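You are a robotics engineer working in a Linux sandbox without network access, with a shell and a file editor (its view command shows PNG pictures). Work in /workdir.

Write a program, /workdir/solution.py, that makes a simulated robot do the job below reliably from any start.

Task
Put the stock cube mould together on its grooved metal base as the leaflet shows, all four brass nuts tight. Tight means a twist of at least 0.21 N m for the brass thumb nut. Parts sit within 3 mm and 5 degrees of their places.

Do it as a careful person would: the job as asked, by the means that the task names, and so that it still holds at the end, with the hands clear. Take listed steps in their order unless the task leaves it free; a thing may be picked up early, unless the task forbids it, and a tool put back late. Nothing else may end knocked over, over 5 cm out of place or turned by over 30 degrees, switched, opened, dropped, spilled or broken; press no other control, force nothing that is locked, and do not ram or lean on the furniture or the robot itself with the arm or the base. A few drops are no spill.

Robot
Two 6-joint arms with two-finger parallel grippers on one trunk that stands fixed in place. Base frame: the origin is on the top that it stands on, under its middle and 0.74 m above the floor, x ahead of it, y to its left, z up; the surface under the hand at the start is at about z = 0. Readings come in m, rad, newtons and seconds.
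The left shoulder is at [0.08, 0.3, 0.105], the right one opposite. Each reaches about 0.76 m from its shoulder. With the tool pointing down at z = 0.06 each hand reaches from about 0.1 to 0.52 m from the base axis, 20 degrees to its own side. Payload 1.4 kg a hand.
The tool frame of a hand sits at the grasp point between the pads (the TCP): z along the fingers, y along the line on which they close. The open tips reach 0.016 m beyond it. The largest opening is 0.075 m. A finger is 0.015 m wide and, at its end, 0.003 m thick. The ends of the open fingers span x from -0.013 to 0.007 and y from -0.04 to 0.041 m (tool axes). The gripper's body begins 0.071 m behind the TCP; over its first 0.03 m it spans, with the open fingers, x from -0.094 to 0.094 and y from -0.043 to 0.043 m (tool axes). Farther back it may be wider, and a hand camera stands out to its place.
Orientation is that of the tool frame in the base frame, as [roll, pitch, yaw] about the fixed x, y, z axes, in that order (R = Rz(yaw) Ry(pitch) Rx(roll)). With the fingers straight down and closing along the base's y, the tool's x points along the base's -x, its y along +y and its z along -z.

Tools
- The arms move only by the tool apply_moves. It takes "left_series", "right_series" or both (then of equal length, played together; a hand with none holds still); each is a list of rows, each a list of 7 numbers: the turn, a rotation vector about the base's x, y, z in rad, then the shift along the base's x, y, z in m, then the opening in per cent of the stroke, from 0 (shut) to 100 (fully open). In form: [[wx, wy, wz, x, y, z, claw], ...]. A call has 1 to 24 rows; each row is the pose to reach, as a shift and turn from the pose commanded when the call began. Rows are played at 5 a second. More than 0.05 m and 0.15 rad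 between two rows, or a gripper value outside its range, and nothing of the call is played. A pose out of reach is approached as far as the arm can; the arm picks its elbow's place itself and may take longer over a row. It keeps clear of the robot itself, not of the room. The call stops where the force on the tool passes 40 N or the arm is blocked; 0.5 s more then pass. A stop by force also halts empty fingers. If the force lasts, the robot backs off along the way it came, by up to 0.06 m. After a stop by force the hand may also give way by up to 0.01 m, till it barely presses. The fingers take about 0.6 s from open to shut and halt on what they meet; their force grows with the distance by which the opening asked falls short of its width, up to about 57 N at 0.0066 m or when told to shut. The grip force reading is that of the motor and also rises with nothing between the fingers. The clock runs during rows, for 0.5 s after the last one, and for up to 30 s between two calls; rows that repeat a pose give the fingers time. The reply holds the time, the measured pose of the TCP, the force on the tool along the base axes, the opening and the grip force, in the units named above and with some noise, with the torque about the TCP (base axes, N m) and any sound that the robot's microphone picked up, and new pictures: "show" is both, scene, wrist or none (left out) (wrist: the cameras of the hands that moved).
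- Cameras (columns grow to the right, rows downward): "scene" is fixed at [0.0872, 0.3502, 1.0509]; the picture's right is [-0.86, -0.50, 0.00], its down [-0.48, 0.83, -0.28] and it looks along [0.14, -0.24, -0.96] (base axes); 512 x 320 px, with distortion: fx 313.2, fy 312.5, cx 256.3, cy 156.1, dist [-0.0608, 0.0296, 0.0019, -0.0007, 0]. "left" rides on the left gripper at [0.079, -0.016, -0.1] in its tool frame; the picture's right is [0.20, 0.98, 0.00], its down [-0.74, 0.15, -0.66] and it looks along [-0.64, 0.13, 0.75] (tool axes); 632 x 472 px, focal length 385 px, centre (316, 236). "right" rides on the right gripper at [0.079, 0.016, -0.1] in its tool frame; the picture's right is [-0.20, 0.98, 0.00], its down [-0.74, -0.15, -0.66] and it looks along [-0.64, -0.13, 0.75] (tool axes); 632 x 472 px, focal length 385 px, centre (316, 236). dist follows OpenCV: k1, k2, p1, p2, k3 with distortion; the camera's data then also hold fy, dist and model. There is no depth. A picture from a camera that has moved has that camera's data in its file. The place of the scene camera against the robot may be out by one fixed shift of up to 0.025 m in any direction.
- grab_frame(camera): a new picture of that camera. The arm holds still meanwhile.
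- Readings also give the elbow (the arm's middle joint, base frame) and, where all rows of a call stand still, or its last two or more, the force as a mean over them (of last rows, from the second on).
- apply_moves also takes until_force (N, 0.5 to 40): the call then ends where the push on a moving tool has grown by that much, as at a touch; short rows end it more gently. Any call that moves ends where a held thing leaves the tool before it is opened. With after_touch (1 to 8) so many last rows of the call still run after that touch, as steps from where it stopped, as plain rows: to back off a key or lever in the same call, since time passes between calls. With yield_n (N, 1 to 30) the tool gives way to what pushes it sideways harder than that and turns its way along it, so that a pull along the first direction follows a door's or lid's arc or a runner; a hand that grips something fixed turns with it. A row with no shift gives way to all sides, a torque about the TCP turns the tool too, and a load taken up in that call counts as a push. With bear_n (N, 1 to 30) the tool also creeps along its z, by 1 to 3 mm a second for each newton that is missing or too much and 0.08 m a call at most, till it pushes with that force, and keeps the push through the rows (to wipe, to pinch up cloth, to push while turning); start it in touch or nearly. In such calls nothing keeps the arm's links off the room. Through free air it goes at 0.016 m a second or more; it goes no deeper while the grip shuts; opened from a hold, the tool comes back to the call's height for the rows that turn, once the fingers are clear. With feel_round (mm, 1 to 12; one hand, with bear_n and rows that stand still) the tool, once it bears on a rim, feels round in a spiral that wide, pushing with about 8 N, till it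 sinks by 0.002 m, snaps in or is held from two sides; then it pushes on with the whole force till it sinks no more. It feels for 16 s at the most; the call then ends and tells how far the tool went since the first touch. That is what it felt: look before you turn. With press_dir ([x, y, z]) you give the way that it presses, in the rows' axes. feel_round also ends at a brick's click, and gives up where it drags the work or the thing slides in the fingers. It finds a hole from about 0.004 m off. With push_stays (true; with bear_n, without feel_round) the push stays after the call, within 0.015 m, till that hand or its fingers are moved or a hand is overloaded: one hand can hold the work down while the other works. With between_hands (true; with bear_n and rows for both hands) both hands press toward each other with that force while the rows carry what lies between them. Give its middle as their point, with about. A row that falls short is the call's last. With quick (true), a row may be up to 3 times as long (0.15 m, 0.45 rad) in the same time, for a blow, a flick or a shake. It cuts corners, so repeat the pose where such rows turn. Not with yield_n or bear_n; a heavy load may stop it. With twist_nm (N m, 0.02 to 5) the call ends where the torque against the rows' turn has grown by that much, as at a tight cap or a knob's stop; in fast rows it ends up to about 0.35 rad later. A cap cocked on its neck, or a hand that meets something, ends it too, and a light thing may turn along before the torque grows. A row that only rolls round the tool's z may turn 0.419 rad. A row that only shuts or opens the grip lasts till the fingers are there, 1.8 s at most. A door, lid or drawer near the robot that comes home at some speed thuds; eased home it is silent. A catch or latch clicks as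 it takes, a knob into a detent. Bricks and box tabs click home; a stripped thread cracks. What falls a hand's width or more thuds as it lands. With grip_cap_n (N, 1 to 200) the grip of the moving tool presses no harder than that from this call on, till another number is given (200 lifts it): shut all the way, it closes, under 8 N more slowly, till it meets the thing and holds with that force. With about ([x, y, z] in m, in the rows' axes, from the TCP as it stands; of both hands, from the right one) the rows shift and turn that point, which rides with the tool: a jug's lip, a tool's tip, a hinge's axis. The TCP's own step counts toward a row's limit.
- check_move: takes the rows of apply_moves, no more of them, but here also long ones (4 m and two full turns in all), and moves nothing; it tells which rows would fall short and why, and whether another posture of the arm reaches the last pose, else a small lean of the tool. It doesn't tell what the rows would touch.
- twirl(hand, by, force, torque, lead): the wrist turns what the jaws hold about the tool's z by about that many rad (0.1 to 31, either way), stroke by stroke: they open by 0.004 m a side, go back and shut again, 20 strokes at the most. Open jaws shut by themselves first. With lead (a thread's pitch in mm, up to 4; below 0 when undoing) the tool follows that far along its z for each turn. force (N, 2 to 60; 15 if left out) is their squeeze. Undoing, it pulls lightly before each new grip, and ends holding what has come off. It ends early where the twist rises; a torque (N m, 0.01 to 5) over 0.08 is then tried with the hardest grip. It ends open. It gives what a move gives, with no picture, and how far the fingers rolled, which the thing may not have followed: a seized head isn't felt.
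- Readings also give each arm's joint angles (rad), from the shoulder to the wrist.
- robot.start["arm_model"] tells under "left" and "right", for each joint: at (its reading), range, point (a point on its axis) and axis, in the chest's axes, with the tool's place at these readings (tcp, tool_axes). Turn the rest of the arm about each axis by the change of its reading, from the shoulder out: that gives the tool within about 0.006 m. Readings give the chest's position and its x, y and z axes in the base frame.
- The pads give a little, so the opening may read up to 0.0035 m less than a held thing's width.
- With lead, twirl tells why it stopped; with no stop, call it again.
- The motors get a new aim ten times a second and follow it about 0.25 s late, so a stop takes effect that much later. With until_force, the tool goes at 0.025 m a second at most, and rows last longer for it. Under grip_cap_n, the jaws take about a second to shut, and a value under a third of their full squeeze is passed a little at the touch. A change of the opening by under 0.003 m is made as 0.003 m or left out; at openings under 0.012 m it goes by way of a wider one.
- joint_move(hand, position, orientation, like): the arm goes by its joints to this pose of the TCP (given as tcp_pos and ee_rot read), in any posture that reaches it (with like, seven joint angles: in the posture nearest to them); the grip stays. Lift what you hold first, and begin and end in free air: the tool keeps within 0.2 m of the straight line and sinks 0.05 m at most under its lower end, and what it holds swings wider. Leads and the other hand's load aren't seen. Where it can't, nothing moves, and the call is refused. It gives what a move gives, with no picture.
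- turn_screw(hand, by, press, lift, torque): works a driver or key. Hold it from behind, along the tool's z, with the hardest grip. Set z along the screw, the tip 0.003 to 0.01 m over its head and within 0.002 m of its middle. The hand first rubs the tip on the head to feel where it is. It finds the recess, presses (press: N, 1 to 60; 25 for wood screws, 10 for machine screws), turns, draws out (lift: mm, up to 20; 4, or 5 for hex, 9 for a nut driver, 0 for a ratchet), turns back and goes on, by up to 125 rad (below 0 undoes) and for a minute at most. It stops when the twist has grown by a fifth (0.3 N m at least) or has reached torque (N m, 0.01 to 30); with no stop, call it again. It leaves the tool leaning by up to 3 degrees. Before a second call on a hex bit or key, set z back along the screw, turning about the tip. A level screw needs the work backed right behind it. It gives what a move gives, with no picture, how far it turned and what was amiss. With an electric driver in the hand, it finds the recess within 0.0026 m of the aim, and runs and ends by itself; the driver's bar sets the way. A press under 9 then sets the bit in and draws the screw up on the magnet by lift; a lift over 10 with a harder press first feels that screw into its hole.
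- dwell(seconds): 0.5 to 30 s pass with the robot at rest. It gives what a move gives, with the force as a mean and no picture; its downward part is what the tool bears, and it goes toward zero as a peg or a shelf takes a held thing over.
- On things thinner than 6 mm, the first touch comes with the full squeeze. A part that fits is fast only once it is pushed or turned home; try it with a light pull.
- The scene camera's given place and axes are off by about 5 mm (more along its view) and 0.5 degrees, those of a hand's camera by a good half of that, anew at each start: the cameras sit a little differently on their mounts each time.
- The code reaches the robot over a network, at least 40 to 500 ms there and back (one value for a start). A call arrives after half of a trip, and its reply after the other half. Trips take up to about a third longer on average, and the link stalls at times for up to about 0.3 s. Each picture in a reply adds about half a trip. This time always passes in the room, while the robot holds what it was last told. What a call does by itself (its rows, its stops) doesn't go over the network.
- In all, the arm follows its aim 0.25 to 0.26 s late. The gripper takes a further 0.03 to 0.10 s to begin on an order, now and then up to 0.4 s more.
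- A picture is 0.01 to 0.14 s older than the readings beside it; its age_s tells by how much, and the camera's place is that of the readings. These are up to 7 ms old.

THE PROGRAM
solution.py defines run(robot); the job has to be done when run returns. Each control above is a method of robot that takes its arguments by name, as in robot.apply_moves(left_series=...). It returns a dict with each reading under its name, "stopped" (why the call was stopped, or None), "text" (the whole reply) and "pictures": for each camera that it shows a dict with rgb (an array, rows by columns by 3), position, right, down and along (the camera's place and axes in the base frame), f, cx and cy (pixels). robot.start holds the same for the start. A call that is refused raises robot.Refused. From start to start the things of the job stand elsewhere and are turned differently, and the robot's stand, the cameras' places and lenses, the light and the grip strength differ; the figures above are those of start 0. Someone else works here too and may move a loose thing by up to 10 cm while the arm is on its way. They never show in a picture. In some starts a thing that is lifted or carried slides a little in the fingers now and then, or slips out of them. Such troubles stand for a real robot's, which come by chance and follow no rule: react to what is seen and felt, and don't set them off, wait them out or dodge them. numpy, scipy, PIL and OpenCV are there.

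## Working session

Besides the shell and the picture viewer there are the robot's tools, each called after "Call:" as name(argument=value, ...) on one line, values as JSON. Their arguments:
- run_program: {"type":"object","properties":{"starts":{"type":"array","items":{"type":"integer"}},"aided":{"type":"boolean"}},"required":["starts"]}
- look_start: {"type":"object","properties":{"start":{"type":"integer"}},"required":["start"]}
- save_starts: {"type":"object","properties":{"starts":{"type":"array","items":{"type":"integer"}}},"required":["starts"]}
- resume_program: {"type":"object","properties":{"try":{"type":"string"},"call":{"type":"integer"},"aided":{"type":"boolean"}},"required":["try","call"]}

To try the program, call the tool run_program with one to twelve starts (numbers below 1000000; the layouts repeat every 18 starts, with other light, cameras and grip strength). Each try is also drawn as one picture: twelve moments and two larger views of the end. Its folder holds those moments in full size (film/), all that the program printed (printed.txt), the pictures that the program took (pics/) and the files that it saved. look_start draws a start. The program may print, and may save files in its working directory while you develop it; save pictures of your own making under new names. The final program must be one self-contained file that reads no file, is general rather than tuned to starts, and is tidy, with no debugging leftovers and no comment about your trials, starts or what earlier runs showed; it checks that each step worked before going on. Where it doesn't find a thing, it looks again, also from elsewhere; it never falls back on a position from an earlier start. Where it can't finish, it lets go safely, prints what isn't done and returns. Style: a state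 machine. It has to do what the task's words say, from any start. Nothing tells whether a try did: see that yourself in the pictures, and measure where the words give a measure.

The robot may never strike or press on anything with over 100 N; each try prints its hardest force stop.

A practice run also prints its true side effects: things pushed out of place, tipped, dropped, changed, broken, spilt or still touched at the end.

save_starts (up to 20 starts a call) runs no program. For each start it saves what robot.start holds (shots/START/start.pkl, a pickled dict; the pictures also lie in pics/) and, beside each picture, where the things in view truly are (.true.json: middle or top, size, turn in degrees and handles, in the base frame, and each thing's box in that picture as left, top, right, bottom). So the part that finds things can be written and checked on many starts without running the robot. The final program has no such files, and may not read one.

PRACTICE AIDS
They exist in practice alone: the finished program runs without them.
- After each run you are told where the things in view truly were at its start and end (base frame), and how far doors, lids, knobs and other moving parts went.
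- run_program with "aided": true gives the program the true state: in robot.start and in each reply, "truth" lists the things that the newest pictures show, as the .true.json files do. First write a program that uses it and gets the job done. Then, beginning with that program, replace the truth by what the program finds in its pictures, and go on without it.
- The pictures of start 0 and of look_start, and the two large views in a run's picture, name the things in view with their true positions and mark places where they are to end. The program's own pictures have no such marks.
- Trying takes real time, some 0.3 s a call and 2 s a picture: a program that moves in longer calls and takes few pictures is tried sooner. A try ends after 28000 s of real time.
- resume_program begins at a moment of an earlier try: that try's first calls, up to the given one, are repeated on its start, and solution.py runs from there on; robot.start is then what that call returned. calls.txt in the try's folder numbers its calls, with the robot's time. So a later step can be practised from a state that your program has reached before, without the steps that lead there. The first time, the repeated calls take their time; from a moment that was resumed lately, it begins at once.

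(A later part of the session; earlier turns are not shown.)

```bash
cd /workdir && cat src/40_arm.py
```

```text
# ----------------------------------------------------------------------------------------------
# The arms: kinematics, their errors, and the moves that the robot is asked for
# ----------------------------------------------------------------------------------------------

JOINTS = [0, 1, 3, 4, 5, 6]
STROKE = 0.075
FLIP = np.diag([-1.0, 1.0, -1.0])
# For each joint: how far its command must lead to overcome friction, its backlash (rad), its spring (N m / rad).
DEAD_BAND = np.array([0.006, 0.009, 0.0085, 0.0125, 0.0105, 0.007])
BACKLASH = np.array([0.0023, 0.0, 0.0, 0.0007, 0.002, 0.0007])
STIFFNESS = np.array([90.0, 95.0, 95.0, 10.0, 11.0, 10.0])
PLAY = spread(0.0012, 0.004)
PARKED = 1.35


class Chain:
    """A turning base, three pitch joints in one plane, a sideways wrist and a roll."""

    def __init__(self, start, side):
        model = start["arm_model"][side]
        q, self.range = np.array(model["at"])[JOINTS], np.array(model["range"])[JOINTS]
        point, axis = np.array(model["point"])[JOINTS] + start["chest position"], np.array(model["axis"])[JOINTS]
        self.foot = point[0] * (1, 1, 0)
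        self.sign = np.sign(axis[0, 2])
        outward = np.cross(axis[1], EZ)
        wrist = point[4] + axis[4] * (axis[4] @ (point[5] - point[4]))
        plane = np.array([[(p - self.foot) @ outward, p[2]] for p in (point[1], point[2], point[3], wrist)])
        links = np.diff(plane, axis=0)
        self.shoulder, self.lengths = plane[0], np.linalg.norm(links, axis=1)
        self.bends = wrap(np.arctan2(links[:, 0], links[:, 1]) - np.cumsum(q[1:4]))
        self.reach = np.array(model["tool_axes"]) @ (np.array(model["tcp"]) + start["chest position"] - wrist)

    def forward(self, q):
        """The tool's pose, and a point on and the direction of each joint's axis."""
        heading = turn(EZ * self.sign * q[0])
        angles = np.cumsum(q[1:4]) + self.bends
        plane = np.cumsum(np.r_[[self.shoulder], np.c_[np.sin(angles), np.cos(angles)] * self.lengths[:, None]], 0)
        points = self.foot + plane[:, :1] * heading[:, 0] + plane[:, 1:] * EZ
        pitched = heading @ turn(EY * (q[1:4].sum() - np.pi))
        leaned = pitched @ turn(-EX * self.sign * (q[4] - np.pi / 2))
        R = leaned @ turn(-EZ * self.sign * q[5]) @ FLIP
        axes = np.array([EZ * self.sign, *[heading[:, 1]] * 3, -self.sign * pitched[:, 0], -self.sign * leaned[:, 2]])
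        return pose(R, points[3] + R @ self.reach), np.r_[[self.foot], points, points[3:]], axes

    def tool(self, q):
        return self.forward(q)[0]

    def solve(self, T):
        """The joint angles for a tool pose; out of reach, the elbow comes out straight."""
        wrist = T[:3, 3] - T[:3, :3] @ self.reach - self.foot
        heading = np.arctan2(wrist[1], wrist[0])
        R = turn(-EZ * heading) @ T[:3, :3] @ FLIP
        pitch, lean, roll = np.arctan2(R[0, 2], R[2, 2]), -np.arcsin(np.clip(R[1, 2], -1, 1)), np.arctan2(R[1, 0], R[1, 1])
        last = pitch + np.pi + self.bends[2]
        span = np.array([np.hypot(wrist[0], wrist[1]), wrist[2]]) - self.shoulder - self.lengths[2] * np.array([np.sin(last), np.cos(last)])
        upper, lower = self.lengths[:2]
        cosine = (span @ span - upper ** 2 - lower ** 2) / (2 * upper * lower)
        elbow = np.arccos(np.clip(cosine, -1, 1))
        first = np.arctan2(span[0], span[1]) - np.arctan2(lower * np.sin(elbow), upper + lower * np.cos(elbow))
        q1 = first - self.bends[0]
        q2 = first + elbow - self.bends[1] - q1
        return np.array([self.sign * heading, q1, q2, pitch + np.pi - q1 - q2, np.pi / 2 - self.sign * lean, -self.sign * roll])

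    def room(self, q):
        """The least angle that any joint has left, with a straight elbow counted as a limit."""
        return min((q - self.range[:, 0]).min(), (self.range[:, 1] - q).min(), (q[2] + self.bends[1] - self.bends[0] - 0.3) / 2)


class Hand:
    """One arm: where its tool truly is, as far as the filter knows, and how to send it somewhere."""

    def __init__(self, robot, belief, side):
        self.robot, self.belief, self.side = robot, belief, side
        self.chain = Chain(robot.start, side)
        self.outward = 1 if side == "left" else -1
        # Joint offsets (6), the stand's pose (6), sag of four joints (4), passing play at the tool (6).
        self.errors = np.zeros(22)
        self.states = belief.enrol(self, 22)
        self.play_states = slice(self.states.stop - 6, self.states.stop)
        belief.reset(self.states, np.r_[0.012, 0.015, 0.025, 0.04, 0.04, 0.045, spread(0.004, 0.015), 0.028, 0.03, 0.04, 0.03, PLAY])
        self.q, self.slack, self.dead_band = None, np.zeros(6), DEAD_BAND.copy()
        self.held = None
        self.read(robot.start)
        self.claw = 100.0
        self.camera = Frame(belief)
        self.camera.put(self, inverse(self.reading) @ Picture(robot.start["pictures"][side]).place, spread(0.0025, 0.004))
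        self.fingers = Frame(belief)
        self.fingers.put(self, np.eye(4), spread(0.0001, 0.001))

    def nudge(self, change):
        self.errors = self.errors + change

    def save(self):
        return self.errors.copy()

    def restore(self, errors):
        self.errors = errors.copy()

    def loosen(self, deviation):
        self.belief.covariance[self.play_states, self.play_states] += np.diag(deviation ** 2)

    def levers(self, q):
        """For joints 1 to 4, about how hard the arm's weight turns them."""
        T, points, axes = self.chain.forward(q)
        weight = (points[4] + T[:3, 3]) / 2
        return np.cross(weight - points[1:5], axes[1:5])[:, 2] - (0.3, 0.2, 0, 0)

    def bent(self, q):
        return q + self.errors[:6] + np.r_[0, self.errors[12:16] * self.levers(q), 0]

    def stand(self):
        foot = pose(np.eye(3), self.chain.foot)
        return foot @ step(self.errors[6:12]) @ inverse(foot)

    def pose_at(self, q):
        return self.stand() @ self.chain.tool(self.bent(q)) @ step(self.errors[16:])

    def pose(self):
        return self.pose_at(self.q)

    def sensitivity(self):
        _, points, axes = self.chain.forward(self.bent(self.q))
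        joints = adjoint(self.stand()) @ np.c_[np.cross(points, axes), axes].T
        twists = np.zeros((6, STATES))
        twists[:, self.states] = np.c_[joints, adjoint(pose(np.eye(3), self.chain.foot)),
                                       joints[:, 1:5] * self.levers(self.q), adjoint(self.pose())]
        return twists

    def solve(self, T):
        """The joint readings at which the tool truly is at T, and the room that the joints have there."""
        bent = self.chain.solve(inverse(self.stand()) @ T @ inverse(step(self.errors[16:])))
        q = 2 * bent - self.bent(bent - self.errors[:6]) - self.errors[:6]
        return q, self.chain.room(q)

    def fade(self, kept):
        """Keeps only a share of what is known about the play at the tool."""
        play, covariance = self.play_states, self.belief.covariance
        self.errors[16:] *= kept
        covariance[play, :] *= kept
        covariance[:, play] *= kept
        covariance[play, play] += np.diag((1 - kept ** 2) * PLAY ** 2)

    def recall(self, q):
        """Thinks of the arm as standing at other readings, to study a picture that was taken there."""
        if q is not self.q:
            self.q = q
            self.fade(0.0)

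    def read(self, reply):
        """Takes in the readings of a reply. The play at the tool changes as the arm moves."""
        side = self.side
        reading = pose(Rotation.from_euler("xyz", reply[side + "_ee_rot"]).as_matrix(), reply[side + "_tcp_pos"])
        self.motors = (self.chain.solve(reading) + np.array(reply[side + "_joint angles"])[JOINTS]) / 2
        if self.q is None:
            self.q = self.motors
        else:
            self.q = np.clip(self.q, self.motors - BACKLASH, self.motors + BACKLASH)
            moved = twist_of(inverse(self.reading) @ reading)
            self.fade(np.exp(-np.linalg.norm(moved[:3]) / 0.04 - np.linalg.norm(moved[3:]) / 0.3 - 0.15))
        self.reading = reading
        self.opening, self.grip_force = reply[side + "_opening"], reply[side + "_grasp_force"]
        self.force, self.torque = np.array(reply[side + "_force"]), np.array(reply[side + "_ft_torque"])
        self.reply = reply

    def play(self, changes, claws=None, touch=False, speed=1.0, **options):
        """Plays changes of the joint commands, in as many rows as they need. Gives why it was stopped, or None."""
        start, command = self.q, self.q + self.slack
        limits = self.chain.range + (0.012, -0.012)
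        changes = [np.clip(command + change, *limits.T) - command for change in changes]
        rows = [(command, self.chain.tool(command), self.claw)]
        for change, claw in zip(changes, claws or [self.claw] * len(changes)):
            before = rows[-1]
            for count in itertools.count(1):
                postures = np.linspace(before[0], command + change, count + 1)[1:]
                poses = [before[1], *map(self.chain.tool, postures)]
                gaps = np.array([twist_of(inverse(A) @ B) for A, B in zip(poses, poses[1:])])
                if max(np.linalg.norm(gaps[:, :3], axis=1).max() / 0.047, np.linalg.norm(gaps[:, 3:], axis=1).max() / 0.14,
                       np.abs(postures[0] - before[0]).max() / 0.2) < speed:
                    break
            rows += [(q, T, claw) for q, T in zip(postures, poses[1:])]
        if np.abs(rows[-1][0] - rows[-2][0]).max() > 0.06:
            rows.append(rows[-1])
        if speed > 1:
            options["quick"] = True
        stopped = None
        while len(rows) > 1 and not stopped:
            first = rows[0][1]
            series = [[*turn_of(T[:3, :3] @ first[:3, :3].T).tolist(), *(T[:3, 3] - first[:3, 3]).tolist(), float(claw)]
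                      for _, T, claw in rows[1:25]]
            self.read(self.robot.apply_moves(**{self.side + "_series": series}, **options))
            rows, stopped = rows[len(series):], self.reply["stopped"]
            stopped = stopped or next((why for what, why in self.reply.items() if "out of reach" in what), None)
            self.claw = rows[0][2]
        if stopped:
            self.slack = np.zeros(6)
            if "twist_nm" not in options:
                raise Setback(f"the {self.side} arm was stopped: {stopped}")
        else:
            self.note_slack(start, changes, touch)
        return stopped

    def note_slack(self, start, changes, touch):
        """Keeps track of how far each command now leads its joint, and learns the dead bands."""
        steps = np.diff([np.zeros(6), *changes], axis=0)
        last = np.zeros(6)
        for one in steps:
            last = np.where(one * last >= 0, last + one, np.where(np.abs(one) > 0.002, one, last))
        way = np.sign(last)
        driven = (np.abs(last) > 2.3 * self.dead_band) | ((self.q - start) * way > 0.003) & (np.abs(changes[-1] - last) < 0.002)
        driven &= not touch
        self.q = np.where(driven, self.motors - way * BACKLASH, self.q)
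        grown = changes[-1] - (self.q - start)
        turned = driven & (self.slack * way < -0.9 * self.dead_band) & (np.abs(changes[-1]).max() < 0.4)
        self.dead_band += 0.2 * turned * (np.clip(np.abs(grown) / 2, 0.4 * DEAD_BAND, 2.5 * DEAD_BAND) - self.dead_band)
        self.slack = self.slack + grown
        if not touch:
            self.slack = np.where(driven, way * self.dead_band, np.clip(self.slack, -1.4 * self.dead_band, 1.4 * self.dead_band))

    def follow(self, path, claws=None, pushes=None, **options):
        """Goes through these joint readings; each command leads by what the joint's friction swallows.

        With pushes (a force at the tool for each row, base axes) it also leads by what the springs give.
        """
        changes, before, slack = [], self.q, np.clip(self.slack, -self.dead_band, self.dead_band)
        for k, q in enumerate(path):
            way = q - before
            slack = np.where(np.abs(way) > 0.0015, np.sign(way) * self.dead_band, slack)
            spring = 0.0
            if pushes is not None:
                T, points, axes = self.chain.forward(q)
                spring = np.cross(axes, T[:3, 3] - points) @ pushes[k] / STIFFNESS
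            changes.append(q - self.q + slack + spring - self.slack)
            before = np.where(np.abs(way) > 0.0015, q, before)
        return self.play(changes, claws, **options)

    def trace(self, poses, **options):
        return self.follow([self.posture(T) for T in poses], **options)

    def posture(self, T):
        """The joint readings for a pose; the tool leans outward about its point if only that reaches it."""
        out = (T[:3, 3] - self.chain.foot) * (1, 1, 0)
        axis = np.cross(out, EZ) / np.linalg.norm(out)
        for lean in np.arange(0, 0.9, 0.02):
            q, _ = self.solve(pose(turn(axis * lean) @ T[:3, :3], T[:3, 3]))
            roll = np.clip(q[5], *(self.chain.range[5] + (0.035, -0.035)))
            if abs(roll - q[5]) < 0.15 and self.chain.room(np.r_[q[:5], roll]) > 0.03:
                return np.r_[q[:5], roll]
        raise Setback(f"the {self.side} arm can't reach {T[:3, 3].round(3)}")

    def line(self, goal, pace=0.03):
        """Poses along the straight way from here to a goal."""
        here = self.pose()
        shift, spin = goal[:3, 3] - here[:3, 3], turn_of(goal[:3, :3] @ here[:3, :3].T)
        count = int(max(np.linalg.norm(shift) / pace, np.linalg.norm(spin) / 0.13)) + 1
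        return [pose(turn(spin * k / count) @ here[:3, :3], here[:3, 3] + shift * k / count) for k in range(1, count + 1)]

    def go(self, goal, pace=0.025, **options):
        return self.trace(self.line(goal, pace), **options)

    def points(self, opening=None):
        return gripper_points(self.claw * STROKE / 100 if opening is None else opening, self.camera.local[:3, 3])

    def loaded_points(self):
        if self.held is None:
            return self.points()
        return np.r_[self.points(self.opening), apply(self.held.local, self.held.shape.outline())]

    def miss(self, goal):
        """Shift and turn (base axes) that are still missing to a pose."""
        here = self.pose()
        return np.r_[goal[:3, 3] - here[:3, 3], turn_of(goal[:3, :3] @ here[:3, :3].T)]

    def settle(self, goal, side=0.001, height=0.0015, lean=0.015, yaw=0.008, tries=3):
        """Corrects the pose until it is within these bounds of the goal; gives the number of moves made."""
        goal, bounds = self.pose_at(self.posture(goal)), np.array([side, side, height, lean, lean, yaw])
        for done in range(tries):
            miss = self.miss(goal)
            if (np.abs(miss) < bounds).all():
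                return done
            T, points, axes = self.chain.forward(self.q)
            slopes = np.c_[np.cross(axes, T[:3, 3] - points), axes].T / bounds[:, None]
            options = []
            for moving in itertools.product((False, True), repeat=6):
                change = np.zeros(6)
                if any(moving):
                    change[list(moving)] = np.linalg.lstsq(slopes[:, list(moving)], miss / bounds, rcond=None)[0]
                reverses = np.abs(np.sign(change) - self.slack / self.dead_band) * moving
                cost = np.sum((miss / bounds - slopes @ change) ** 2) + 0.15 * sum(moving) + 0.1 * reverses.sum()
                options.append((cost, change))
            change = min(options, key=lambda option: option[0])[1]
            if not change.any():
                return done
            self.follow([np.clip(self.q + change, *self.chain.range.T)])
        return tries

    def stance(self, heading, radius=0.14, spin=0.0):
        """A pose high over the table, at a heading counted from straight ahead toward the arm's own side."""
        heading *= self.outward
        return tool_down(self.chain.foot + (radius * np.cos(heading), radius * np.sin(heading), 0.15), heading + spin)

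    def parked(self):
        return self.stance(PARKED, 0.22)

    def heading_to(self, T):
        return np.arctan2(T[1, 3] - self.chain.foot[1], T[0, 3] - self.chain.foot[0])

    def open_to(self, width, rows=1, **options):
        claw = float(np.clip(100 * width / STROKE, 0, 100))
        return self.play([np.zeros(6)] * rows, [claw] * rows, touch=True, **options)

    def look(self):
        """A new picture of the hand's camera, with the gripper taken out of it."""
        reply = self.robot.apply_moves(**{self.side + "_series": [[0.0] * 6 + [self.claw]]}, show="wrist")
        before = self.q
        self.read(reply)
        self.slack = self.slack - (self.q - before)
        picture = Picture(reply["pictures"][self.side])
        picture.free[int(0.82 * picture.height):] = 0
        for hull in finger_hulls(self.opening):
            picture.block(apply(inverse(self.camera.local), hull), 5)
        return picture

    def calibrate(self, data):
        """Finds the camera's place on the hand from the fingers in its picture."""
        picture = Picture(data)
        self.fingers.shape = fingers_shape(self.opening)
        self.belief.observe(picture, self.camera, [self.fingers], [[self.fingers]])
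```

```bash
cd /workdir && cat src/50_table.py src/60_plan.py
```

```text
# ----------------------------------------------------------------------------------------------
# The table seen from above: where parts seem to lie, and where there is room
# ----------------------------------------------------------------------------------------------

CELL = 0.004
CORNER = np.array([-0.12, -0.76])
CELLS = np.stack(np.meshgrid(np.arange(205), np.arange(380), indexing="ij"), -1) * CELL + CORNER
# For each thing that lies on the table: how many there are, and how much of it each colour may cover.
LOOKS = {"base": (1, {GREY: 1.0, DARK: 0.15}), "lid": (1, {GREEN: 1.0}),
         "cross rack": (1, {ORANGE: 0.8, WOOD: 0.55, BRASS: 0.3}), "long rack": (1, {WOOD: 0.7, GREY: 0.5, DARK: 0.25}),
         "bar": (2, {WOOD: 1.0, ORANGE: 0.5}), "nut": (4, {BRASS: 1.0, ORANGE: 0.3, WOOD: 0.3})}


def overhead(picture, eye, height):
    """The picture's colour shares on a level plane; zero where it doesn't see that plane well."""
    points = np.dstack([CELLS, np.full(CELLS.shape[:2], height)])
    local = apply(inverse(eye), points)
    steep = (local[..., 2] > 0.05) & (np.linalg.norm(CELLS - eye[:2, 3], axis=2) < 2.4 * eye[2, 3])
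    return (picture.lookup(picture.colours(), picture.pixels(local)) * steep[..., None]).astype(np.float32)


def stencils(kind, yaw):
    """Weights for the cells that a part covers and for those round it."""
    length, width, height = SHAPES[kind].size
    count = int((np.hypot(length, width) / 2 + 0.025) / CELL)
    offsets = np.stack(np.meshgrid(*[np.arange(-count, count + 1) * CELL] * 2, indexing="ij"), -1) @ turn(EZ * yaw)[:2, :2]
    if kind == "nut":
        outside = np.linalg.norm(offsets, axis=2) - NUT_RADIUS
    else:
        outside = (np.abs(offsets) - (length / 2, width / 2)).max(2)
    inner, outer = np.clip(-outside / CELL, 0, 1), np.clip(2 - np.abs(outside - 0.008 - height / 3) / CELL, 0, 1)
    return (inner / inner.sum()).astype(np.float32), (outer / outer.sum()).astype(np.float32)


def sightings(picture, eye, kind):
    """Where things of a kind seem to lie: their merits and poses, the best first."""
    caps = LOOKS[kind][1]
    shares = overhead(picture, eye, 0.7 * SHAPES[kind].size[2])
    own = shares[..., list(caps)]
    if own.sum() < 8:
        return []
    seen = shares.sum(2)
    rows, columns = (slice(max(0, k.min() - 12), k.max() + 12) for k in np.nonzero(seen))
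    inside = np.dstack([seen, own])[rows, columns]
    outside = np.dstack([seen, seen - shares[..., TABLE] + 2 * own.sum(2)])[rows, columns]
    yaws = np.linspace(0, np.pi, {"nut": 1, "bar": 36}.get(kind, 24), endpoint=False)
    merits = []
    for yaw in yaws:
        inner, outer = (cv2.filter2D(layers, -1, stencil, borderType=cv2.BORDER_CONSTANT)
                        for layers, stencil in zip((inside, outside), stencils(kind, yaw)))
        cover = np.minimum(inner[..., 1:] / (0.85 * inner[..., :1] + 0.15), list(caps.values())).sum(2)
        merits.append(cover - (outer[..., 1] / 3 + 0.15 * (1 - outer[..., 0])) / (0.85 * outer[..., 0] + 0.15))
    merit, best = np.max(merits, 0), np.argmax(merits, 0)
    cells, found = CELLS[rows, columns], []
    while merit.max() > 0.4 and len(found) < LOOKS[kind][0] + 2:
        at = np.unravel_index(merit.argmax(), merit.shape)
        place = flat(*cells[at], 0, yaws[best[at]])
        found.append((float(merit[at]), place))
        local = np.abs((cells - cells[at]) @ place[:2, :2])
        merit[(local < np.array(SHAPES[kind].size[:2]) / 2 + 0.012).all(2)] = 0
    return found


def cells_of(points):
    return tuple(np.clip(((points[:, :2] - CORNER) / CELL).round().astype(int), 0, np.array(CELLS.shape[:2]) - 1).T)


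def disc(radius):
    return cv2.getStructuringElement(cv2.MORPH_ELLIPSE, (2 * int(radius / CELL) + 1,) * 2)


class Room:
    """What is in the way: the parts, the robot's own posts, and whatever didn't look like bare table."""

    def __init__(self, belief, hands):
        self.belief = belief
        self.feet = [hand.chain.foot[:2] for hand in hands]
        self.bare = np.zeros(CELLS.shape[:2], np.uint8)
        self.covered, self.heights = self.bare.copy(), np.zeros(CELLS.shape[:2])

    def chart(self, views):
        """Maps the table from pictures and their eyes. Unknown things, such as the leaflet, count as steep hills."""
        for part in filter(lambda part: part.parent is None, self.belief.known()):
            local = np.abs((CELLS - part.pose()[:2, 3]) @ part.pose()[:2, :2])
            self.covered |= (local < np.array(part.shape.size[:2]) / 2).all(2)
        for picture, eye in views:
            self.bare |= cv2.morphologyEx(np.uint8(overhead(picture, eye, 0.0)[..., TABLE] > 0.5), cv2.MORPH_OPEN, disc(0.008))
        self.bare = cv2.morphologyEx(self.bare | self.covered, cv2.MORPH_CLOSE, disc(0.008))
        level = self.bare | cv2.dilate(self.covered, disc(0.02))
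        for foot in self.feet:
            level |= np.linalg.norm(CELLS - foot, axis=2) < 0.2
        self.heights = np.minimum(2 * CELL * cv2.distanceTransform(1 - level, cv2.DIST_L2, 3), 0.3)

    def clearance(self, points, ignore=()):
        """The least distance from some points to anything but the table and the parts to ignore."""
        heights = self.heights[cells_of(points)]
        gaps = [0.05, np.where(heights > 0.015, (points[:, 2] - heights) / 2, 1).min(),
                np.linalg.norm(points[:, :2], axis=1).min() - 0.07]
        gaps += [np.linalg.norm(points[:, :2] - foot, axis=1).min() - 0.055 for foot in self.feet]
        for part in self.belief.known():
            if part not in ignore:
                local = apply(inverse(part.pose()), points)
                solids = part.shape.solids
                near = ((local > solids[:, 0].min(0) - 0.025) & (local < solids[:, 1].max(0) + 0.025)).all(1)
                if near.any():
                    gaps.append(part.shape.gap(local[near]).min())
        return min(gaps)

    def vacant(self, part, T):
        """Whether a part could lie at T with some room round it."""
        outline = apply(T, part.shape.outline())
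        around = np.vstack([outline + shift for shift in 0.012 * np.array([EX, -EX, EY, -EY])])
        return self.bare[cells_of(around)].all() and self.clearance(outline, [part]) > 0.02


# ----------------------------------------------------------------------------------------------
# Choosing the hand, the grip and the way
# ----------------------------------------------------------------------------------------------

# Height of the finger tips on the part, places along it, the grip's turn, the width there and the opening to come with.
Hold = collections.namedtuple("Hold", "height places spin width opening")
HOLDS = {"long slat": [Hold(0.020, (0, -0.03, 0.03), 0, 0.005, 0.018)],
         "cross slat": [Hold(0.019, (-0.002, -0.032, 0.028), 0, 0.005, 0.016)],
         "lid": [Hold(0.016, (0,), 0, 0.0155, 0.034), Hold(0.016, (0,), np.pi / 2, 0.047, 0.064)],
         "bar": [Hold(0.004, (0, -0.025, 0.025, -0.05), 0, 0.024, 0.040)],
         "nut": [Hold(0.005, (0,), 0, 0.027, 0.042)]}
# The heights over its seat at which each part is lined up.
GATES = {"long slat": (0.016,), "cross slat": (0.033, 0.018), "lid": (0.012,), "bar": (0.030,), "nut": (0.010,)}
TILTS = np.arange(0, 0.65, 0.1)
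BEARABLE = 4.0

# The grip is the tool's pose on the part, once the part's frame is turned by spin.
Plan = collections.namedtuple("Plan", "cost hand part hold grip spin target")
# A pose on the base or in a rack, or on the table if the parent is None. Seats are the places of the leaflet.
Target = collections.namedtuple("Target", "parent local seat")


def where(target):
    return target.local if target.parent is None else target.parent.pose() @ target.local


def grip_at(hold, place, tilt):
    return flat(yaw=hold.spin) @ tool_down((place, 0, hold.height), 0, tilt) @ flat(z=-FINGER_TIP)


def upright(T):
    return flat(*T[:3, 3], yaw_of(T))


class Planner:
    def __init__(self, belief, hands, room):
        self.belief, self.hands, self.room = belief, hands, room

    def strain(self, hand, T, rise, opening, part):
        """The cost of working at a tool pose and a little above it: it grows near joint limits and obstacles."""
        if np.linalg.norm(T[:2, 3] - hand.chain.foot[:2]) > 0.66:
            return np.inf
        room = hand.solve(T)[1]
        if room > 0.04:
            room = min(room, hand.solve(raised(T, rise))[1])
        if room <= 0.04:
            return np.inf
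        return 0.03 / room + np.exp(-self.room.clearance(apply(T, hand.points(opening)), [part]) / 0.004)

    def best_spin(self, hand, part, T, grip, rise, opening):
        """The cheapest of the turns that leave a part at T looking the same, with its cost."""
        spins = hand.heading_to(T) - yaw_of(T) + np.arange(-1.8, 1.9, 0.45) if part.kind == "nut" else (0.0, np.pi)
        return min((self.strain(hand, T @ flat(yaw=spin) @ grip, rise, opening, part), spin) for spin in spins)

    def options(self, part, T, rise):
        """For each hand and grip that can serve a part at T, the cost and the spin."""
        options = {}
        for hand, hold, tilt in itertools.product(self.hands, HOLDS[part.kind], TILTS):
            for place in hold.places:
                cost, spin = self.best_spin(hand, part, T, grip_at(hold, place, tilt), rise, hold.opening)
                if cost < BEARABLE:
                    options[hand, hold, place, tilt] = cost + 0.25 * tilt + 6 * abs(place) + 0.3 * hold.spin, spin
        return options

    def picks(self, part):
        return self.options(part, upright(part.pose()), 0.02)

    def places(self, part, target):
        return self.options(part, where(target), GATES[part.kind][0] if target.seat else 0.015)

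    @staticmethod
    def join(part, picks, places, target):
        """The cheapest plan with the same hand and grip at both ends, or None."""
        plans = [Plan(cost + places[key][0], key[0], part, key[1], grip_at(*key[1:]), spin, target)
                 for key, (cost, spin) in picks.items() if key in places]
        return min(plans, key=lambda plan: plan.cost, default=None)

    def stopovers(self, part):
        """Places where a part can be set down to be gripped anew: empty slots for slats, bare table for the rest."""
        if part.kind.endswith("slat"):
            for rack in self.belief.known("long rack", part.kind.replace("slat", "rack")):
                taken = [other.local[1, 3] for other in self.belief.family(rack) if other is not rack]
                for y in rack.shape.slots:
                    if all(abs(y - other) > 0.01 for other in taken):
                        yield Target(rack, flat(0, y, RACK_FLOOR), False)
            return
        spots = sorted(itertools.product(np.arange(0.14, 0.45, 0.03), np.arange(-0.36, 0.37, 0.03)),
                       key=lambda spot: np.hypot(spot[0] - 0.24, spot[1]))
        for x, y in spots:
            for yaw in (0,) if part.kind == "nut" else np.arange(6) * np.pi / 6:
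                if self.room.vacant(part, flat(x, y, 0, yaw)):
                    yield Target(None, flat(x, y, 0, yaw), False)

    def plan(self, parts, seats):
        """The cheapest way to bring one of the parts to one of the seats, or to a stopover on the way."""
        picks = {part: self.picks(part) for part in parts}
        places = [(seat, self.places(parts[0], seat)) for seat in seats]
        plans = [self.join(part, picks[part], options, seat) for part in parts for seat, options in places]
        best = min(filter(None, plans), key=lambda plan: plan.cost, default=None)
        if best is None or best.cost > BEARABLE:
            part = min(parts, key=lambda part: min((cost for cost, _ in picks[part].values()), default=np.inf))
            for count, stop in enumerate(itertools.islice(self.stopovers(part), 60)):
                there = self.places(part, stop)
                first = self.join(part, picks[part], there, stop)
                for second in filter(None, [first and self.join(part, there, options, seat) for seat, options in places]):
                    if best is None or first.cost + second.cost + 1 < best.cost:
                        best = first._replace(cost=first.cost + second.cost + 1)
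                if best and count >= 10:
                    break
        return best

    def strokes(self, nut):
        """The hand, its grip and the run of yaws (clockwise) that turn a nut on its stud farthest at a time."""
        hold, options = HOLDS["nut"][0], []
        for hand, tilt in itertools.product(self.hands, TILTS):
            grip, run = grip_at(hold, 0, tilt), []
            for yaw in hand.heading_to(nut.pose()) + np.arange(2.4, -2.41, -0.1):
                fine = self.strain(hand, flat(*nut.pose()[:3, 3], yaw) @ grip, 0.003, hold.opening, nut) < 0.9
                run = run + [yaw] if fine else []
                if len(run) > 6:
                    options.append((min(0.1 * len(run), 3.3) - 2.5 * tilt - 0.01 * abs(len(run) - 33), hand, grip, np.array(run)))
        if not options:
            raise Setback("no hand can turn this nut")
        return max(options, key=lambda option: option[0])[1:]
```

```bash
cd /workdir && cat src/70_bench.py
```

```text
# ----------------------------------------------------------------------------------------------
# The work at the bench: finding, carrying, fitting and screwing
# ----------------------------------------------------------------------------------------------

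CARRY_HEIGHT = 0.108
SHAKEN = spread(0.003, 0.01)
SLIPPED = spread((0.004, 0.0005, 0.004), (0.01, 0.1, 0.02))
NUT_START = STUD_TOP - 0.005
TIGHT = 0.36


class Lost(Setback):
    """A part isn't where it was thought to be."""

    def __init__(self, part):
        super().__init__(f"the {part.kind} isn't where it was")
        self.part = part


View = collections.namedtuple("View", "hand picture q")


def eye_of(view):
    return view.hand.pose_at(view.q) @ view.hand.camera.local


def covers(shape, T, other):
    """Whether a shape lying at T covers the middle of another pose."""
    return (np.abs(apply(inverse(T), other[:3, 3])[:2]) < np.array(shape.size[:2]) / 2 + 0.006).all()


def play_in_seat(kind):
    if kind.endswith("slat"):
        return spread((0.0005, 0.0005, 0.0001), (0.015, 0.001, 0.003))
    if kind == "nut":
        return spread((0.0003, 0.0003, 0.001), 0.005)
    return spread((0.001, 0.001, 0.0004), (0.005, 0.005, 0.008))


class Bench:
    def __init__(self, robot):
        self.robot, self.belief = robot, Belief()
        self.hands = [Hand(robot, self.belief, side) for side in SIDES]
        self.room = Room(self.belief, self.hands)
        self.planner = Planner(self.belief, self.hands, self.room)
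        self.things = {kind: [self.belief.part(kind) for _ in range(count)] for kind, (count, _) in LOOKS.items()}
        self.base = self.things["base"][0]
        for size in ("long", "cross"):
            rack = self.things[size + " rack"][0]
            for y in rack.shape.slots:
                self.lodge(self.belief.part(size + " slat"), rack, flat(0, y, RACK_FLOOR))
        self.hints, self.last_seen, self.working = {kind: [] for kind in LOOKS}, {}, None

    @staticmethod
    def lodge(part, parent, local):
        part.seat = local
        part.put(parent, local, play_in_seat(part.kind))

    # Moving about

    def lifted(self, hand, T):
        return raised(T, max(0.0, CARRY_HEIGHT - apply(T, hand.loaded_points())[:, 2].min()))

    def travel(self, hand, goal, opening=None):
        """Goes up, over and down to a pose, after the other hand has made way. Empty fingers take an opening on the way."""
        if self.working not in (None, hand):
            self.park(self.working)
        self.working = hand
        up = [hand.posture(T) for T in hand.line(self.lifted(hand, hand.pose()))]
        over = self.lifted(hand, goal)
        down = [hand.posture(shifted(goal, (over - goal)[:3, 3] * share)) for share in (1, 0.5, 0)]
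        first, last, points = up[-1], down[0], hand.loaded_points()
        drawn_in = hand.posture(hand.stance(0, 0.2))
        ways = []
        for stops in ([], [np.r_[last[0], first[1:]]], [np.r_[first[0], last[1:]]],
                      [np.r_[q[0], drawn_in[1:5], q[5]] for q in (first, last)]):
            stops = [first, *stops, last]
            way = [q for a, b in zip(stops, stops[1:]) for q in np.linspace(a, b, int(np.abs(b - a).max() / 0.15) + 2)[1:]]
            gap = min(self.room.clearance(apply(hand.pose_at(q), points), [hand.held]) for q in way)
            ways.append((gap - 0.002 * len(stops), way))
            if gap > 0.012:
                break
        way = max(ways, key=lambda way: way[0])[1] + down[1:]
        claw = hand.claw if opening is None or hand.held else 100 * opening / STROKE
        hand.follow(up + way, [hand.claw] * len(up) + [claw] * len(way))

    def park(self, hand):
        self.travel(hand, hand.parked())
        self.working = None

    # Seeing

    def in_view(self, hand):
        """The known parts near a hand, with those that sit in something set back to their seats."""
        parts = [part for part in self.belief.known() if apart(part.root().pose(), hand.pose()) < 0.36]
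        for part in parts:
            if part.seat is not None:
                self.lodge(part, part.parent, part.seat)
        return parts

    def sight(self, hand, *need, doubts=(), alone=()):
        """Takes a picture in which the parts in need, with all that they are in or hold, have to be as believed."""
        picture, held = hand.look(), [hand.held] if hand.held else []
        if held and hand.opening < 0.002:
            raise Lost(hand.held)
        groups = [self.belief.family(part) for part in need] + [[part] for part in (*alone, *held)]
        parts = list(dict.fromkeys(self.in_view(hand) + sum(groups, [])))
        doubts = [{hand: SHAKEN, **{part: SLIPPED / 2 for part in held}}, *({part: 2 * SLIPPED} for part in held),
                  *doubts, {hand: 2.5 * SHAKEN}]
        return self.belief.observe(picture, hand.camera, parts, groups, doubts)

    def watch(self, hand, part):
        """Looks at the held part, if any, and at a part that someone may have moved."""
        if part is None:
            if not self.sight(hand):
                raise Lost(hand.held)
            return
        root = part.root()
        if not self.sight(hand, part, alone=[part] if part is not root else [], doubts=[{root: lying(0.012, 0.15)}]):
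            raise Lost(part if hand.held is None or self.sight(hand) else hand.held)

    def aim(self, hand, goal, look, rounds=2, **bounds):
        """Looks and corrects until the tool is at goal(), which changes with each look."""
        for _ in range(rounds):
            look()
            if not hand.settle(goal(), **bounds):
                return

    def missing(self):
        return [kind for kind, things in self.things.items() if any(part.local is None for part in things)]

    def forget(self, part):
        self.last_seen[part] = part.pose()
        self.hints[part.kind] = []
        part.parent = part.local = part.seat = None

    def taken(self, T):
        """Whether a known part lies at this place."""
        return any(covers(part.shape, part.pose(), T) for part in self.belief.known() if part.parent is None)

    def confirm(self, view, kind, place):
        """Takes a missing part to lie near a place if its edges show there."""
        hand, part = view.hand, next(part for part in self.things[kind] if part.local is None)
        if part in self.last_seen and abs(wrap(yaw_of(place) - yaw_of(self.last_seen[part]))) > np.pi / 2:
            place = place @ flat(yaw=np.pi)
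        others, before = self.in_view(hand), self.belief.save()
        part.put(None, place, lying(0.014, 0.12))
        family = self.belief.family(part)
        matches = self.belief.observe(view.picture, hand.camera, others + family, [family], [{hand: SHAKEN}])
        found, doubt = part.local, self.belief.doubt(part, hand.camera)
        part.local = None
        if matches and matches[0].good(0.62, 40) and doubt[:2].max() < 0.004 and not self.taken(found):
            for other in self.belief.known("bar", "nut"):
                if other.parent is None and covers(part.shape, found, other.pose()):
                    self.forget(other)
            part.local = found
        else:
            self.belief.restore(before)

    def view(self, hand):
        return View(hand, hand.look(), hand.q)

    def review(self, views):
        """Learns what some views show of the known parts."""
        for view in views:
            view.hand.recall(view.q)
            if known := self.in_view(view.hand):
                self.belief.observe(view.picture, view.hand.camera, known, [known], [{view.hand: SHAKEN}])

    def seek(self, view, kind):
        """Tries the hints for a kind of part that a view bears out."""
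        view.hand.recall(view.q)
        fresh, tried = sightings(view.picture, eye_of(view), kind), []
        for _, place in sorted(fresh + self.hints[kind], key=lambda hint: -hint[0]):
            outline = apply(inverse(eye_of(view)) @ place, SHAPES[kind].outline())
            shown = view.picture.lookup(view.picture.free, view.picture.pixels(outline)).mean() > 0.65
            backed = any(apart(place, T) < 0.05 and merit > 0.55 for merit, T in fresh)
            repeated = any(apart(place, T) < 0.02 and abs(wrap(yaw_of(place) - yaw_of(T), np.pi)) < 0.2 for T in tried)
            if kind in self.missing() and shown and backed and not repeated and not self.taken(place) and len(tried) < 4:
                tried.append(place)
                self.confirm(view, kind, place)
        self.hints[kind] += fresh

    def discover(self, views):
        """Looks for the missing parts in some views, the large ones first, and charts the table."""
        postures = [hand.q for hand in self.hands]
        self.review(views)
        for kind in self.missing():
            merits = [max((merit for merit, _ in sightings(view.picture, eye_of(view), kind)), default=0) for view in views]
            for k in np.argsort(merits)[::-1]:
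                if kind in self.missing() and merits[k] > 0:
                    self.seek(views[k], kind)
            if len(views) > 1 and kind not in self.missing():
                self.review([view for view, merit in zip(views, merits) if merit > 0])
        self.room.chart([(view.picture, eye_of(view)) for view in views])
        for hand, q in zip(self.hands, postures):
            hand.recall(q)

    def glance(self, data):
        """Takes hints from a picture of the scene camera."""
        picture = Picture(data)
        for kind in self.missing():
            self.hints[kind] += sightings(picture, picture.place, kind)

    def sweep(self, radius=0.14, spin=0.0):
        """Swings the hands over the table, looking for parts and mapping what is in the way."""
        views = []
        for hand in self.lookouts():
            for heading in np.linspace(-1.25 if radius < 0.16 else -0.8, PARKED if radius < 0.16 else 0.7, 7):
                self.travel(hand, hand.stance(heading, radius, spin * hand.outward), STROKE)
                views.append(self.view(hand))
        self.discover(views)

    def lookouts(self):
        """The hands to search with: a hand that holds something is not put aside."""
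        return [hand for hand in self.hands if hand.held] or self.hands

    def vantages(self, T, back=0.03, height=0.135, hands=None):
        """Hands and poses from which a place can be seen well, the easiest first."""
        options = []
        for hand in hands or self.lookouts():
            for spin, tilt in itertools.product((0, -0.8, 0.8, -1.6, 1.6), (0, 0.2, 0.4)):
                yaw = hand.heading_to(T) + spin
                view = tool_down(flat(*T[:2, 3], height, yaw)[:3] @ (-back - 0.2 * tilt, 0, 0, 1), yaw, tilt)
                options.append((self.planner.strain(hand, view, 0, STROKE, None) + tilt + 0.3 * abs(spin), hand, view))
        return [option[1:] for option in sorted(options, key=lambda option: option[0]) if option[0] < BEARABLE]

    def visit_hints(self, kind, count):
        """Takes a closer look at the likeliest places of a missing kind of part."""
        for _ in range(count):
            hints = [hint for hint in self.hints[kind] if not self.taken(hint[1])]
            if kind not in self.missing() or not hints:
                return
            place = max(hints, key=lambda hint: hint[0])[1]
            for hand, view in self.vantages(place, 0.03 + SHAPES[kind].size[0] / 5)[:1]:
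                self.travel(hand, view, STROKE)
                self.discover([self.view(hand)])
            self.hints[kind] = [hint for hint in self.hints[kind] if apart(hint[1], place) > 0.03]

    # Taking and putting

    def pick(self, plan):
        hand, part, hold = plan.hand, plan.part, plan.hold
        above = part.shape.size[2] - hold.height + 0.009

        def goal(height=0.0):
            return raised(upright(part.pose()) @ flat(yaw=plan.spin) @ plan.grip, height)

        def look():
            self.watch(hand, part)

        planned = part.pose()
        self.travel(hand, goal(0.06), hold.opening)
        look()
        if apart(planned, part.pose()) > 0.03:
            raise Setback(f"the {part.kind} has been moved")
        hand.go(goal(above))
        self.aim(hand, lambda: goal(above), look, side=0.002, height=0.003, lean=0.03, yaw=0.03)
        hand.go(goal())
        self.aim(hand, goal, look, side=0.0015, height=0.002, lean=0.025, yaw=0.025)
        hand.open_to(0, 2)
        if abs(hand.opening - hold.width) > 0.003:
            hand.open_to(hold.opening, 2)
            raise Setback(f"the fingers didn't close on the {part.kind} as they should")
        part.seat, hand.held = None, part
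        part.put(hand, inverse(hand.pose()) @ upright(part.pose()) @ flat(yaw=plan.spin),
                 spread((0.0008, 0.0015, 0.0008), (0.025, 0.015, 0.025)))
        hand.go(raised(hand.pose(), 0.04), 0.012)
        if not self.sight(hand):
            raise Setback(f"the {part.kind} doesn't show in the fingers")

    def carried_to(self, hand, target):
        """The target, turned so that the hand reaches it best with its part as it now holds it."""
        part = hand.held
        cost, spin = self.planner.best_spin(hand, part, where(target), inverse(part.local), 0.005, hand.opening + 0.008)
        if not np.isfinite(cost):
            raise Setback(f"the {part.kind} can't be put there with this grip")
        return target._replace(local=target.local @ flat(yaw=spin))

    def place(self, hand, target):
        """Brings the held part into its target."""
        part = hand.held

        def goal(z, x=0.0, y=0.0, yaw=0.0, pitch=0.0):
            return where(target) @ flat(x, y, z, yaw) @ pose(turn(-EY * pitch), (0, 0, 0)) @ inverse(part.local)

        def look():
            self.watch(hand, target.parent)

        gates = GATES[part.kind] if target.seat else (0.016,)
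        if part.kind == "lid" and target.seat:
            for spin in (0.9, -0.9):
                self.travel(hand, shifted(goal(0.05), turn(EZ * spin) @ upright(goal(0))[:3, :3] @ (-0.07, 0, 0)))
                look()
        self.travel(hand, goal(gates[0] + 0.03))
        look()
        if target.parent is None:
            hand.go(goal(gates[0]))
            hand.go(goal(-0.002), 0.005, touch=True)
            return
        slotted = part.kind == "long slat" or part.kind == "cross slat" and not target.seat
        lead = (0.003, 0, 0, 0.004 / (part.shape.size[0] / 2)) if slotted else ()
        for attempt in range(3):
            for gate in gates:
                hand.go(goal(gate, *lead), 0.025 if gate == gates[0] else 0.005, touch=gate != gates[0])
                self.aim(hand, lambda: goal(gate, *lead), look, 3, side=0.001)
            if slotted:
                self.slot_in(hand, goal, where(target), lead[3])
            else:
                line = hand.line(goal(0), 0.004)
                hand.trace(line + line[-1:], pushes=[(0, 0, 0)] * len(line) + [(0, 0, -1.5)], touch=True)
                if self.astray(part, target)[1] > 0.0015:
                    self.wriggle(hand, goal, self.astray(part, target)[1], 1.0 + attempt)
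            look()
            if self.astray(part, target)[1] < 0.003:
                return
        raise Setback(f"the {part.kind} doesn't go home")

    @staticmethod
    def astray(part, target):
        """How far a part's underside is off its target at most: sideways, and upward."""
        outline = part.shape.outline()
        outline = outline[outline[:, 2] == 0]
        off = apply(inverse(where(target)) @ part.pose(), outline) - outline
        return np.abs(off[:, :2]).max(), off[:, 2].max()

    def slot_in(self, hand, goal, seat, pitch):
        """Feels a slat's near end into its slot, draws it up against the slot's end, and lets the rest down."""
        path = [(0.012, 0.003, 0, 0, pitch)] + [(0.008, 0.003, 0, yaw, pitch) for yaw in (0, 0.012, 0.025, 0, -0.012, -0.025, -0.012, 0)]
        pushes = [(0, 0, 0)] * 2 + [(0, 0, -1)] * 7
        path += [(0.006, 0, 0, 0, pitch), (0.005, 0, 0, 0, 0.8 * pitch), (0.004, 0, 0, 0, 0.4 * pitch)]
        pushes += [(-1.5, 0, -1), (-2.5, 0, -1), (-2.5, 0, -1)]
        for k, yaw in enumerate((0, 0.012, 0, -0.012, 0, 0.015, 0, -0.015, 0, 0)):
            path.append((max(0.0, 0.003 - 0.001 * k), 0, 0, yaw, 0))
            pushes.append((-2.0 * (k < 5), 0, -2))
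        hand.trace([goal(*row) for row in path], pushes=np.array(pushes) @ seat[:3, :3].T, touch=True)

    def wriggle(self, hand, goal, height, sway):
        """Presses the held part down lightly while it sways round its place."""
        angles = np.arange(20) * np.pi / 4
        size = np.interp(angles, (0, 2 * np.pi, 3.5 * np.pi, angles[-1]), (0.4, 1, 1, 0))
        heights = np.interp(angles, (0, 2.5 * np.pi, angles[-2]), (height, max(0.0, height - 0.003), 0))
        poses = [goal(z, 0.0015 * s * np.cos(a), 0.0015 * s * np.sin(a), 0.012 * s * np.sin(1.5 * a)) for a, s, z in zip(angles, size, heights)]
        pushes = [goal(0)[:3, :3] @ hand.held.local[:3, :3] @ (sway * s * np.cos(a), sway * s * np.sin(a), -1.0) for a, s in zip(angles, size)]
        hand.trace(poses, pushes=pushes, touch=True)

    def release(self, hand, target, opening):
        part = hand.held
        hand.follow([hand.q], touch=True)
        hand.open_to(opening, 2)
        hand.held = None
        part.put(target.parent, target.local, spread((0.0015, 0.0015, 0.002), (0.03, 0.02, 0.015)) if target.parent else lying(0.004, 0.04))
        hand.go(raised(hand.pose(), 0.035), 0.012)

    def inspect(self, hand, part, target):
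        """Whether a part that was let go sits in its target."""
        if part.kind == "lid":
            for hand, view in self.vantages(part.pose(), 0.13, hands=[hand])[:1]:
                self.travel(hand, view)
        astray = spread((0.003, 0.003, 0.007), (0.08, 0.05, 0.03)) if target.parent else lying(0.01, 0.1)
        if not self.sight(hand, part, alone=[part], doubts=[{part: astray}]):
            raise Lost(part)
        if target.parent is None:
            return True
        if max(self.astray(part, target)) > 0.0035:
            return False
        self.lodge(part, target.parent, target.local)
        return True

    # Screwing

    def screw(self, nut, tighten):
        """Turns a nut, stroke by stroke: down to just over its bar, or on until it holds against a firm twist."""
        hand, grip, yaws = self.planner.strokes(nut)
        opening = HOLDS["nut"][0].opening

        def goal(yaw=yaws[0], height=0.0):
            return raised(flat(*nut.pose()[:3, 3], yaw) @ grip, height)

        def look():
            if not self.sight(hand, nut, alone=[nut]):
                raise Setback("the nut doesn't show on its stud")
            nut.seat = flat(*nut.seat[:2, 3], np.clip(nut.local[2, 3], BAR_TOP, NUT_START))

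        middle = len(yaws) // 2
        self.travel(hand, goal(yaws[middle], 0.025), opening)
        look()
        hand.go(goal(yaws[middle]))
        hand.trace([goal(yaw) for yaw in yaws[middle::-3]] + [goal()], speed=3)
        for _ in range(int(70 / np.ptp(yaws))):
            self.aim(hand, goal, look, side=0.0025, height=0.002, lean=0.03, yaw=0.1)
            if not tighten and nut.seat[2, 3] < BAR_TOP + 0.0013:
                return
            hand.open_to(0, 3, grip_cap_n=25)
            if tighten:
                hand.trace([goal(yaw) for yaw in yaws[1:]], touch=True, twist_nm=TIGHT)
            else:
                hand.trace([goal(yaw) for yaw in yaws[::-3][::-1]], speed=3, touch=True)
            twist = hand.torque[2]
            hand.follow([hand.q], touch=True)
            hand.open_to(opening, 2, grip_cap_n=200)
            if twist > TIGHT:
                return
            turned = wrap(yaw_of(hand.pose() @ inverse(grip)) - yaws[middle]) + yaws[middle]
            hand.trace([goal(yaw) for yaw in yaws[yaws > turned][::3][::-1]] or [goal()], speed=3)
        raise Setback("the nut doesn't run down" if not tighten else "the nut doesn't get tight")
```

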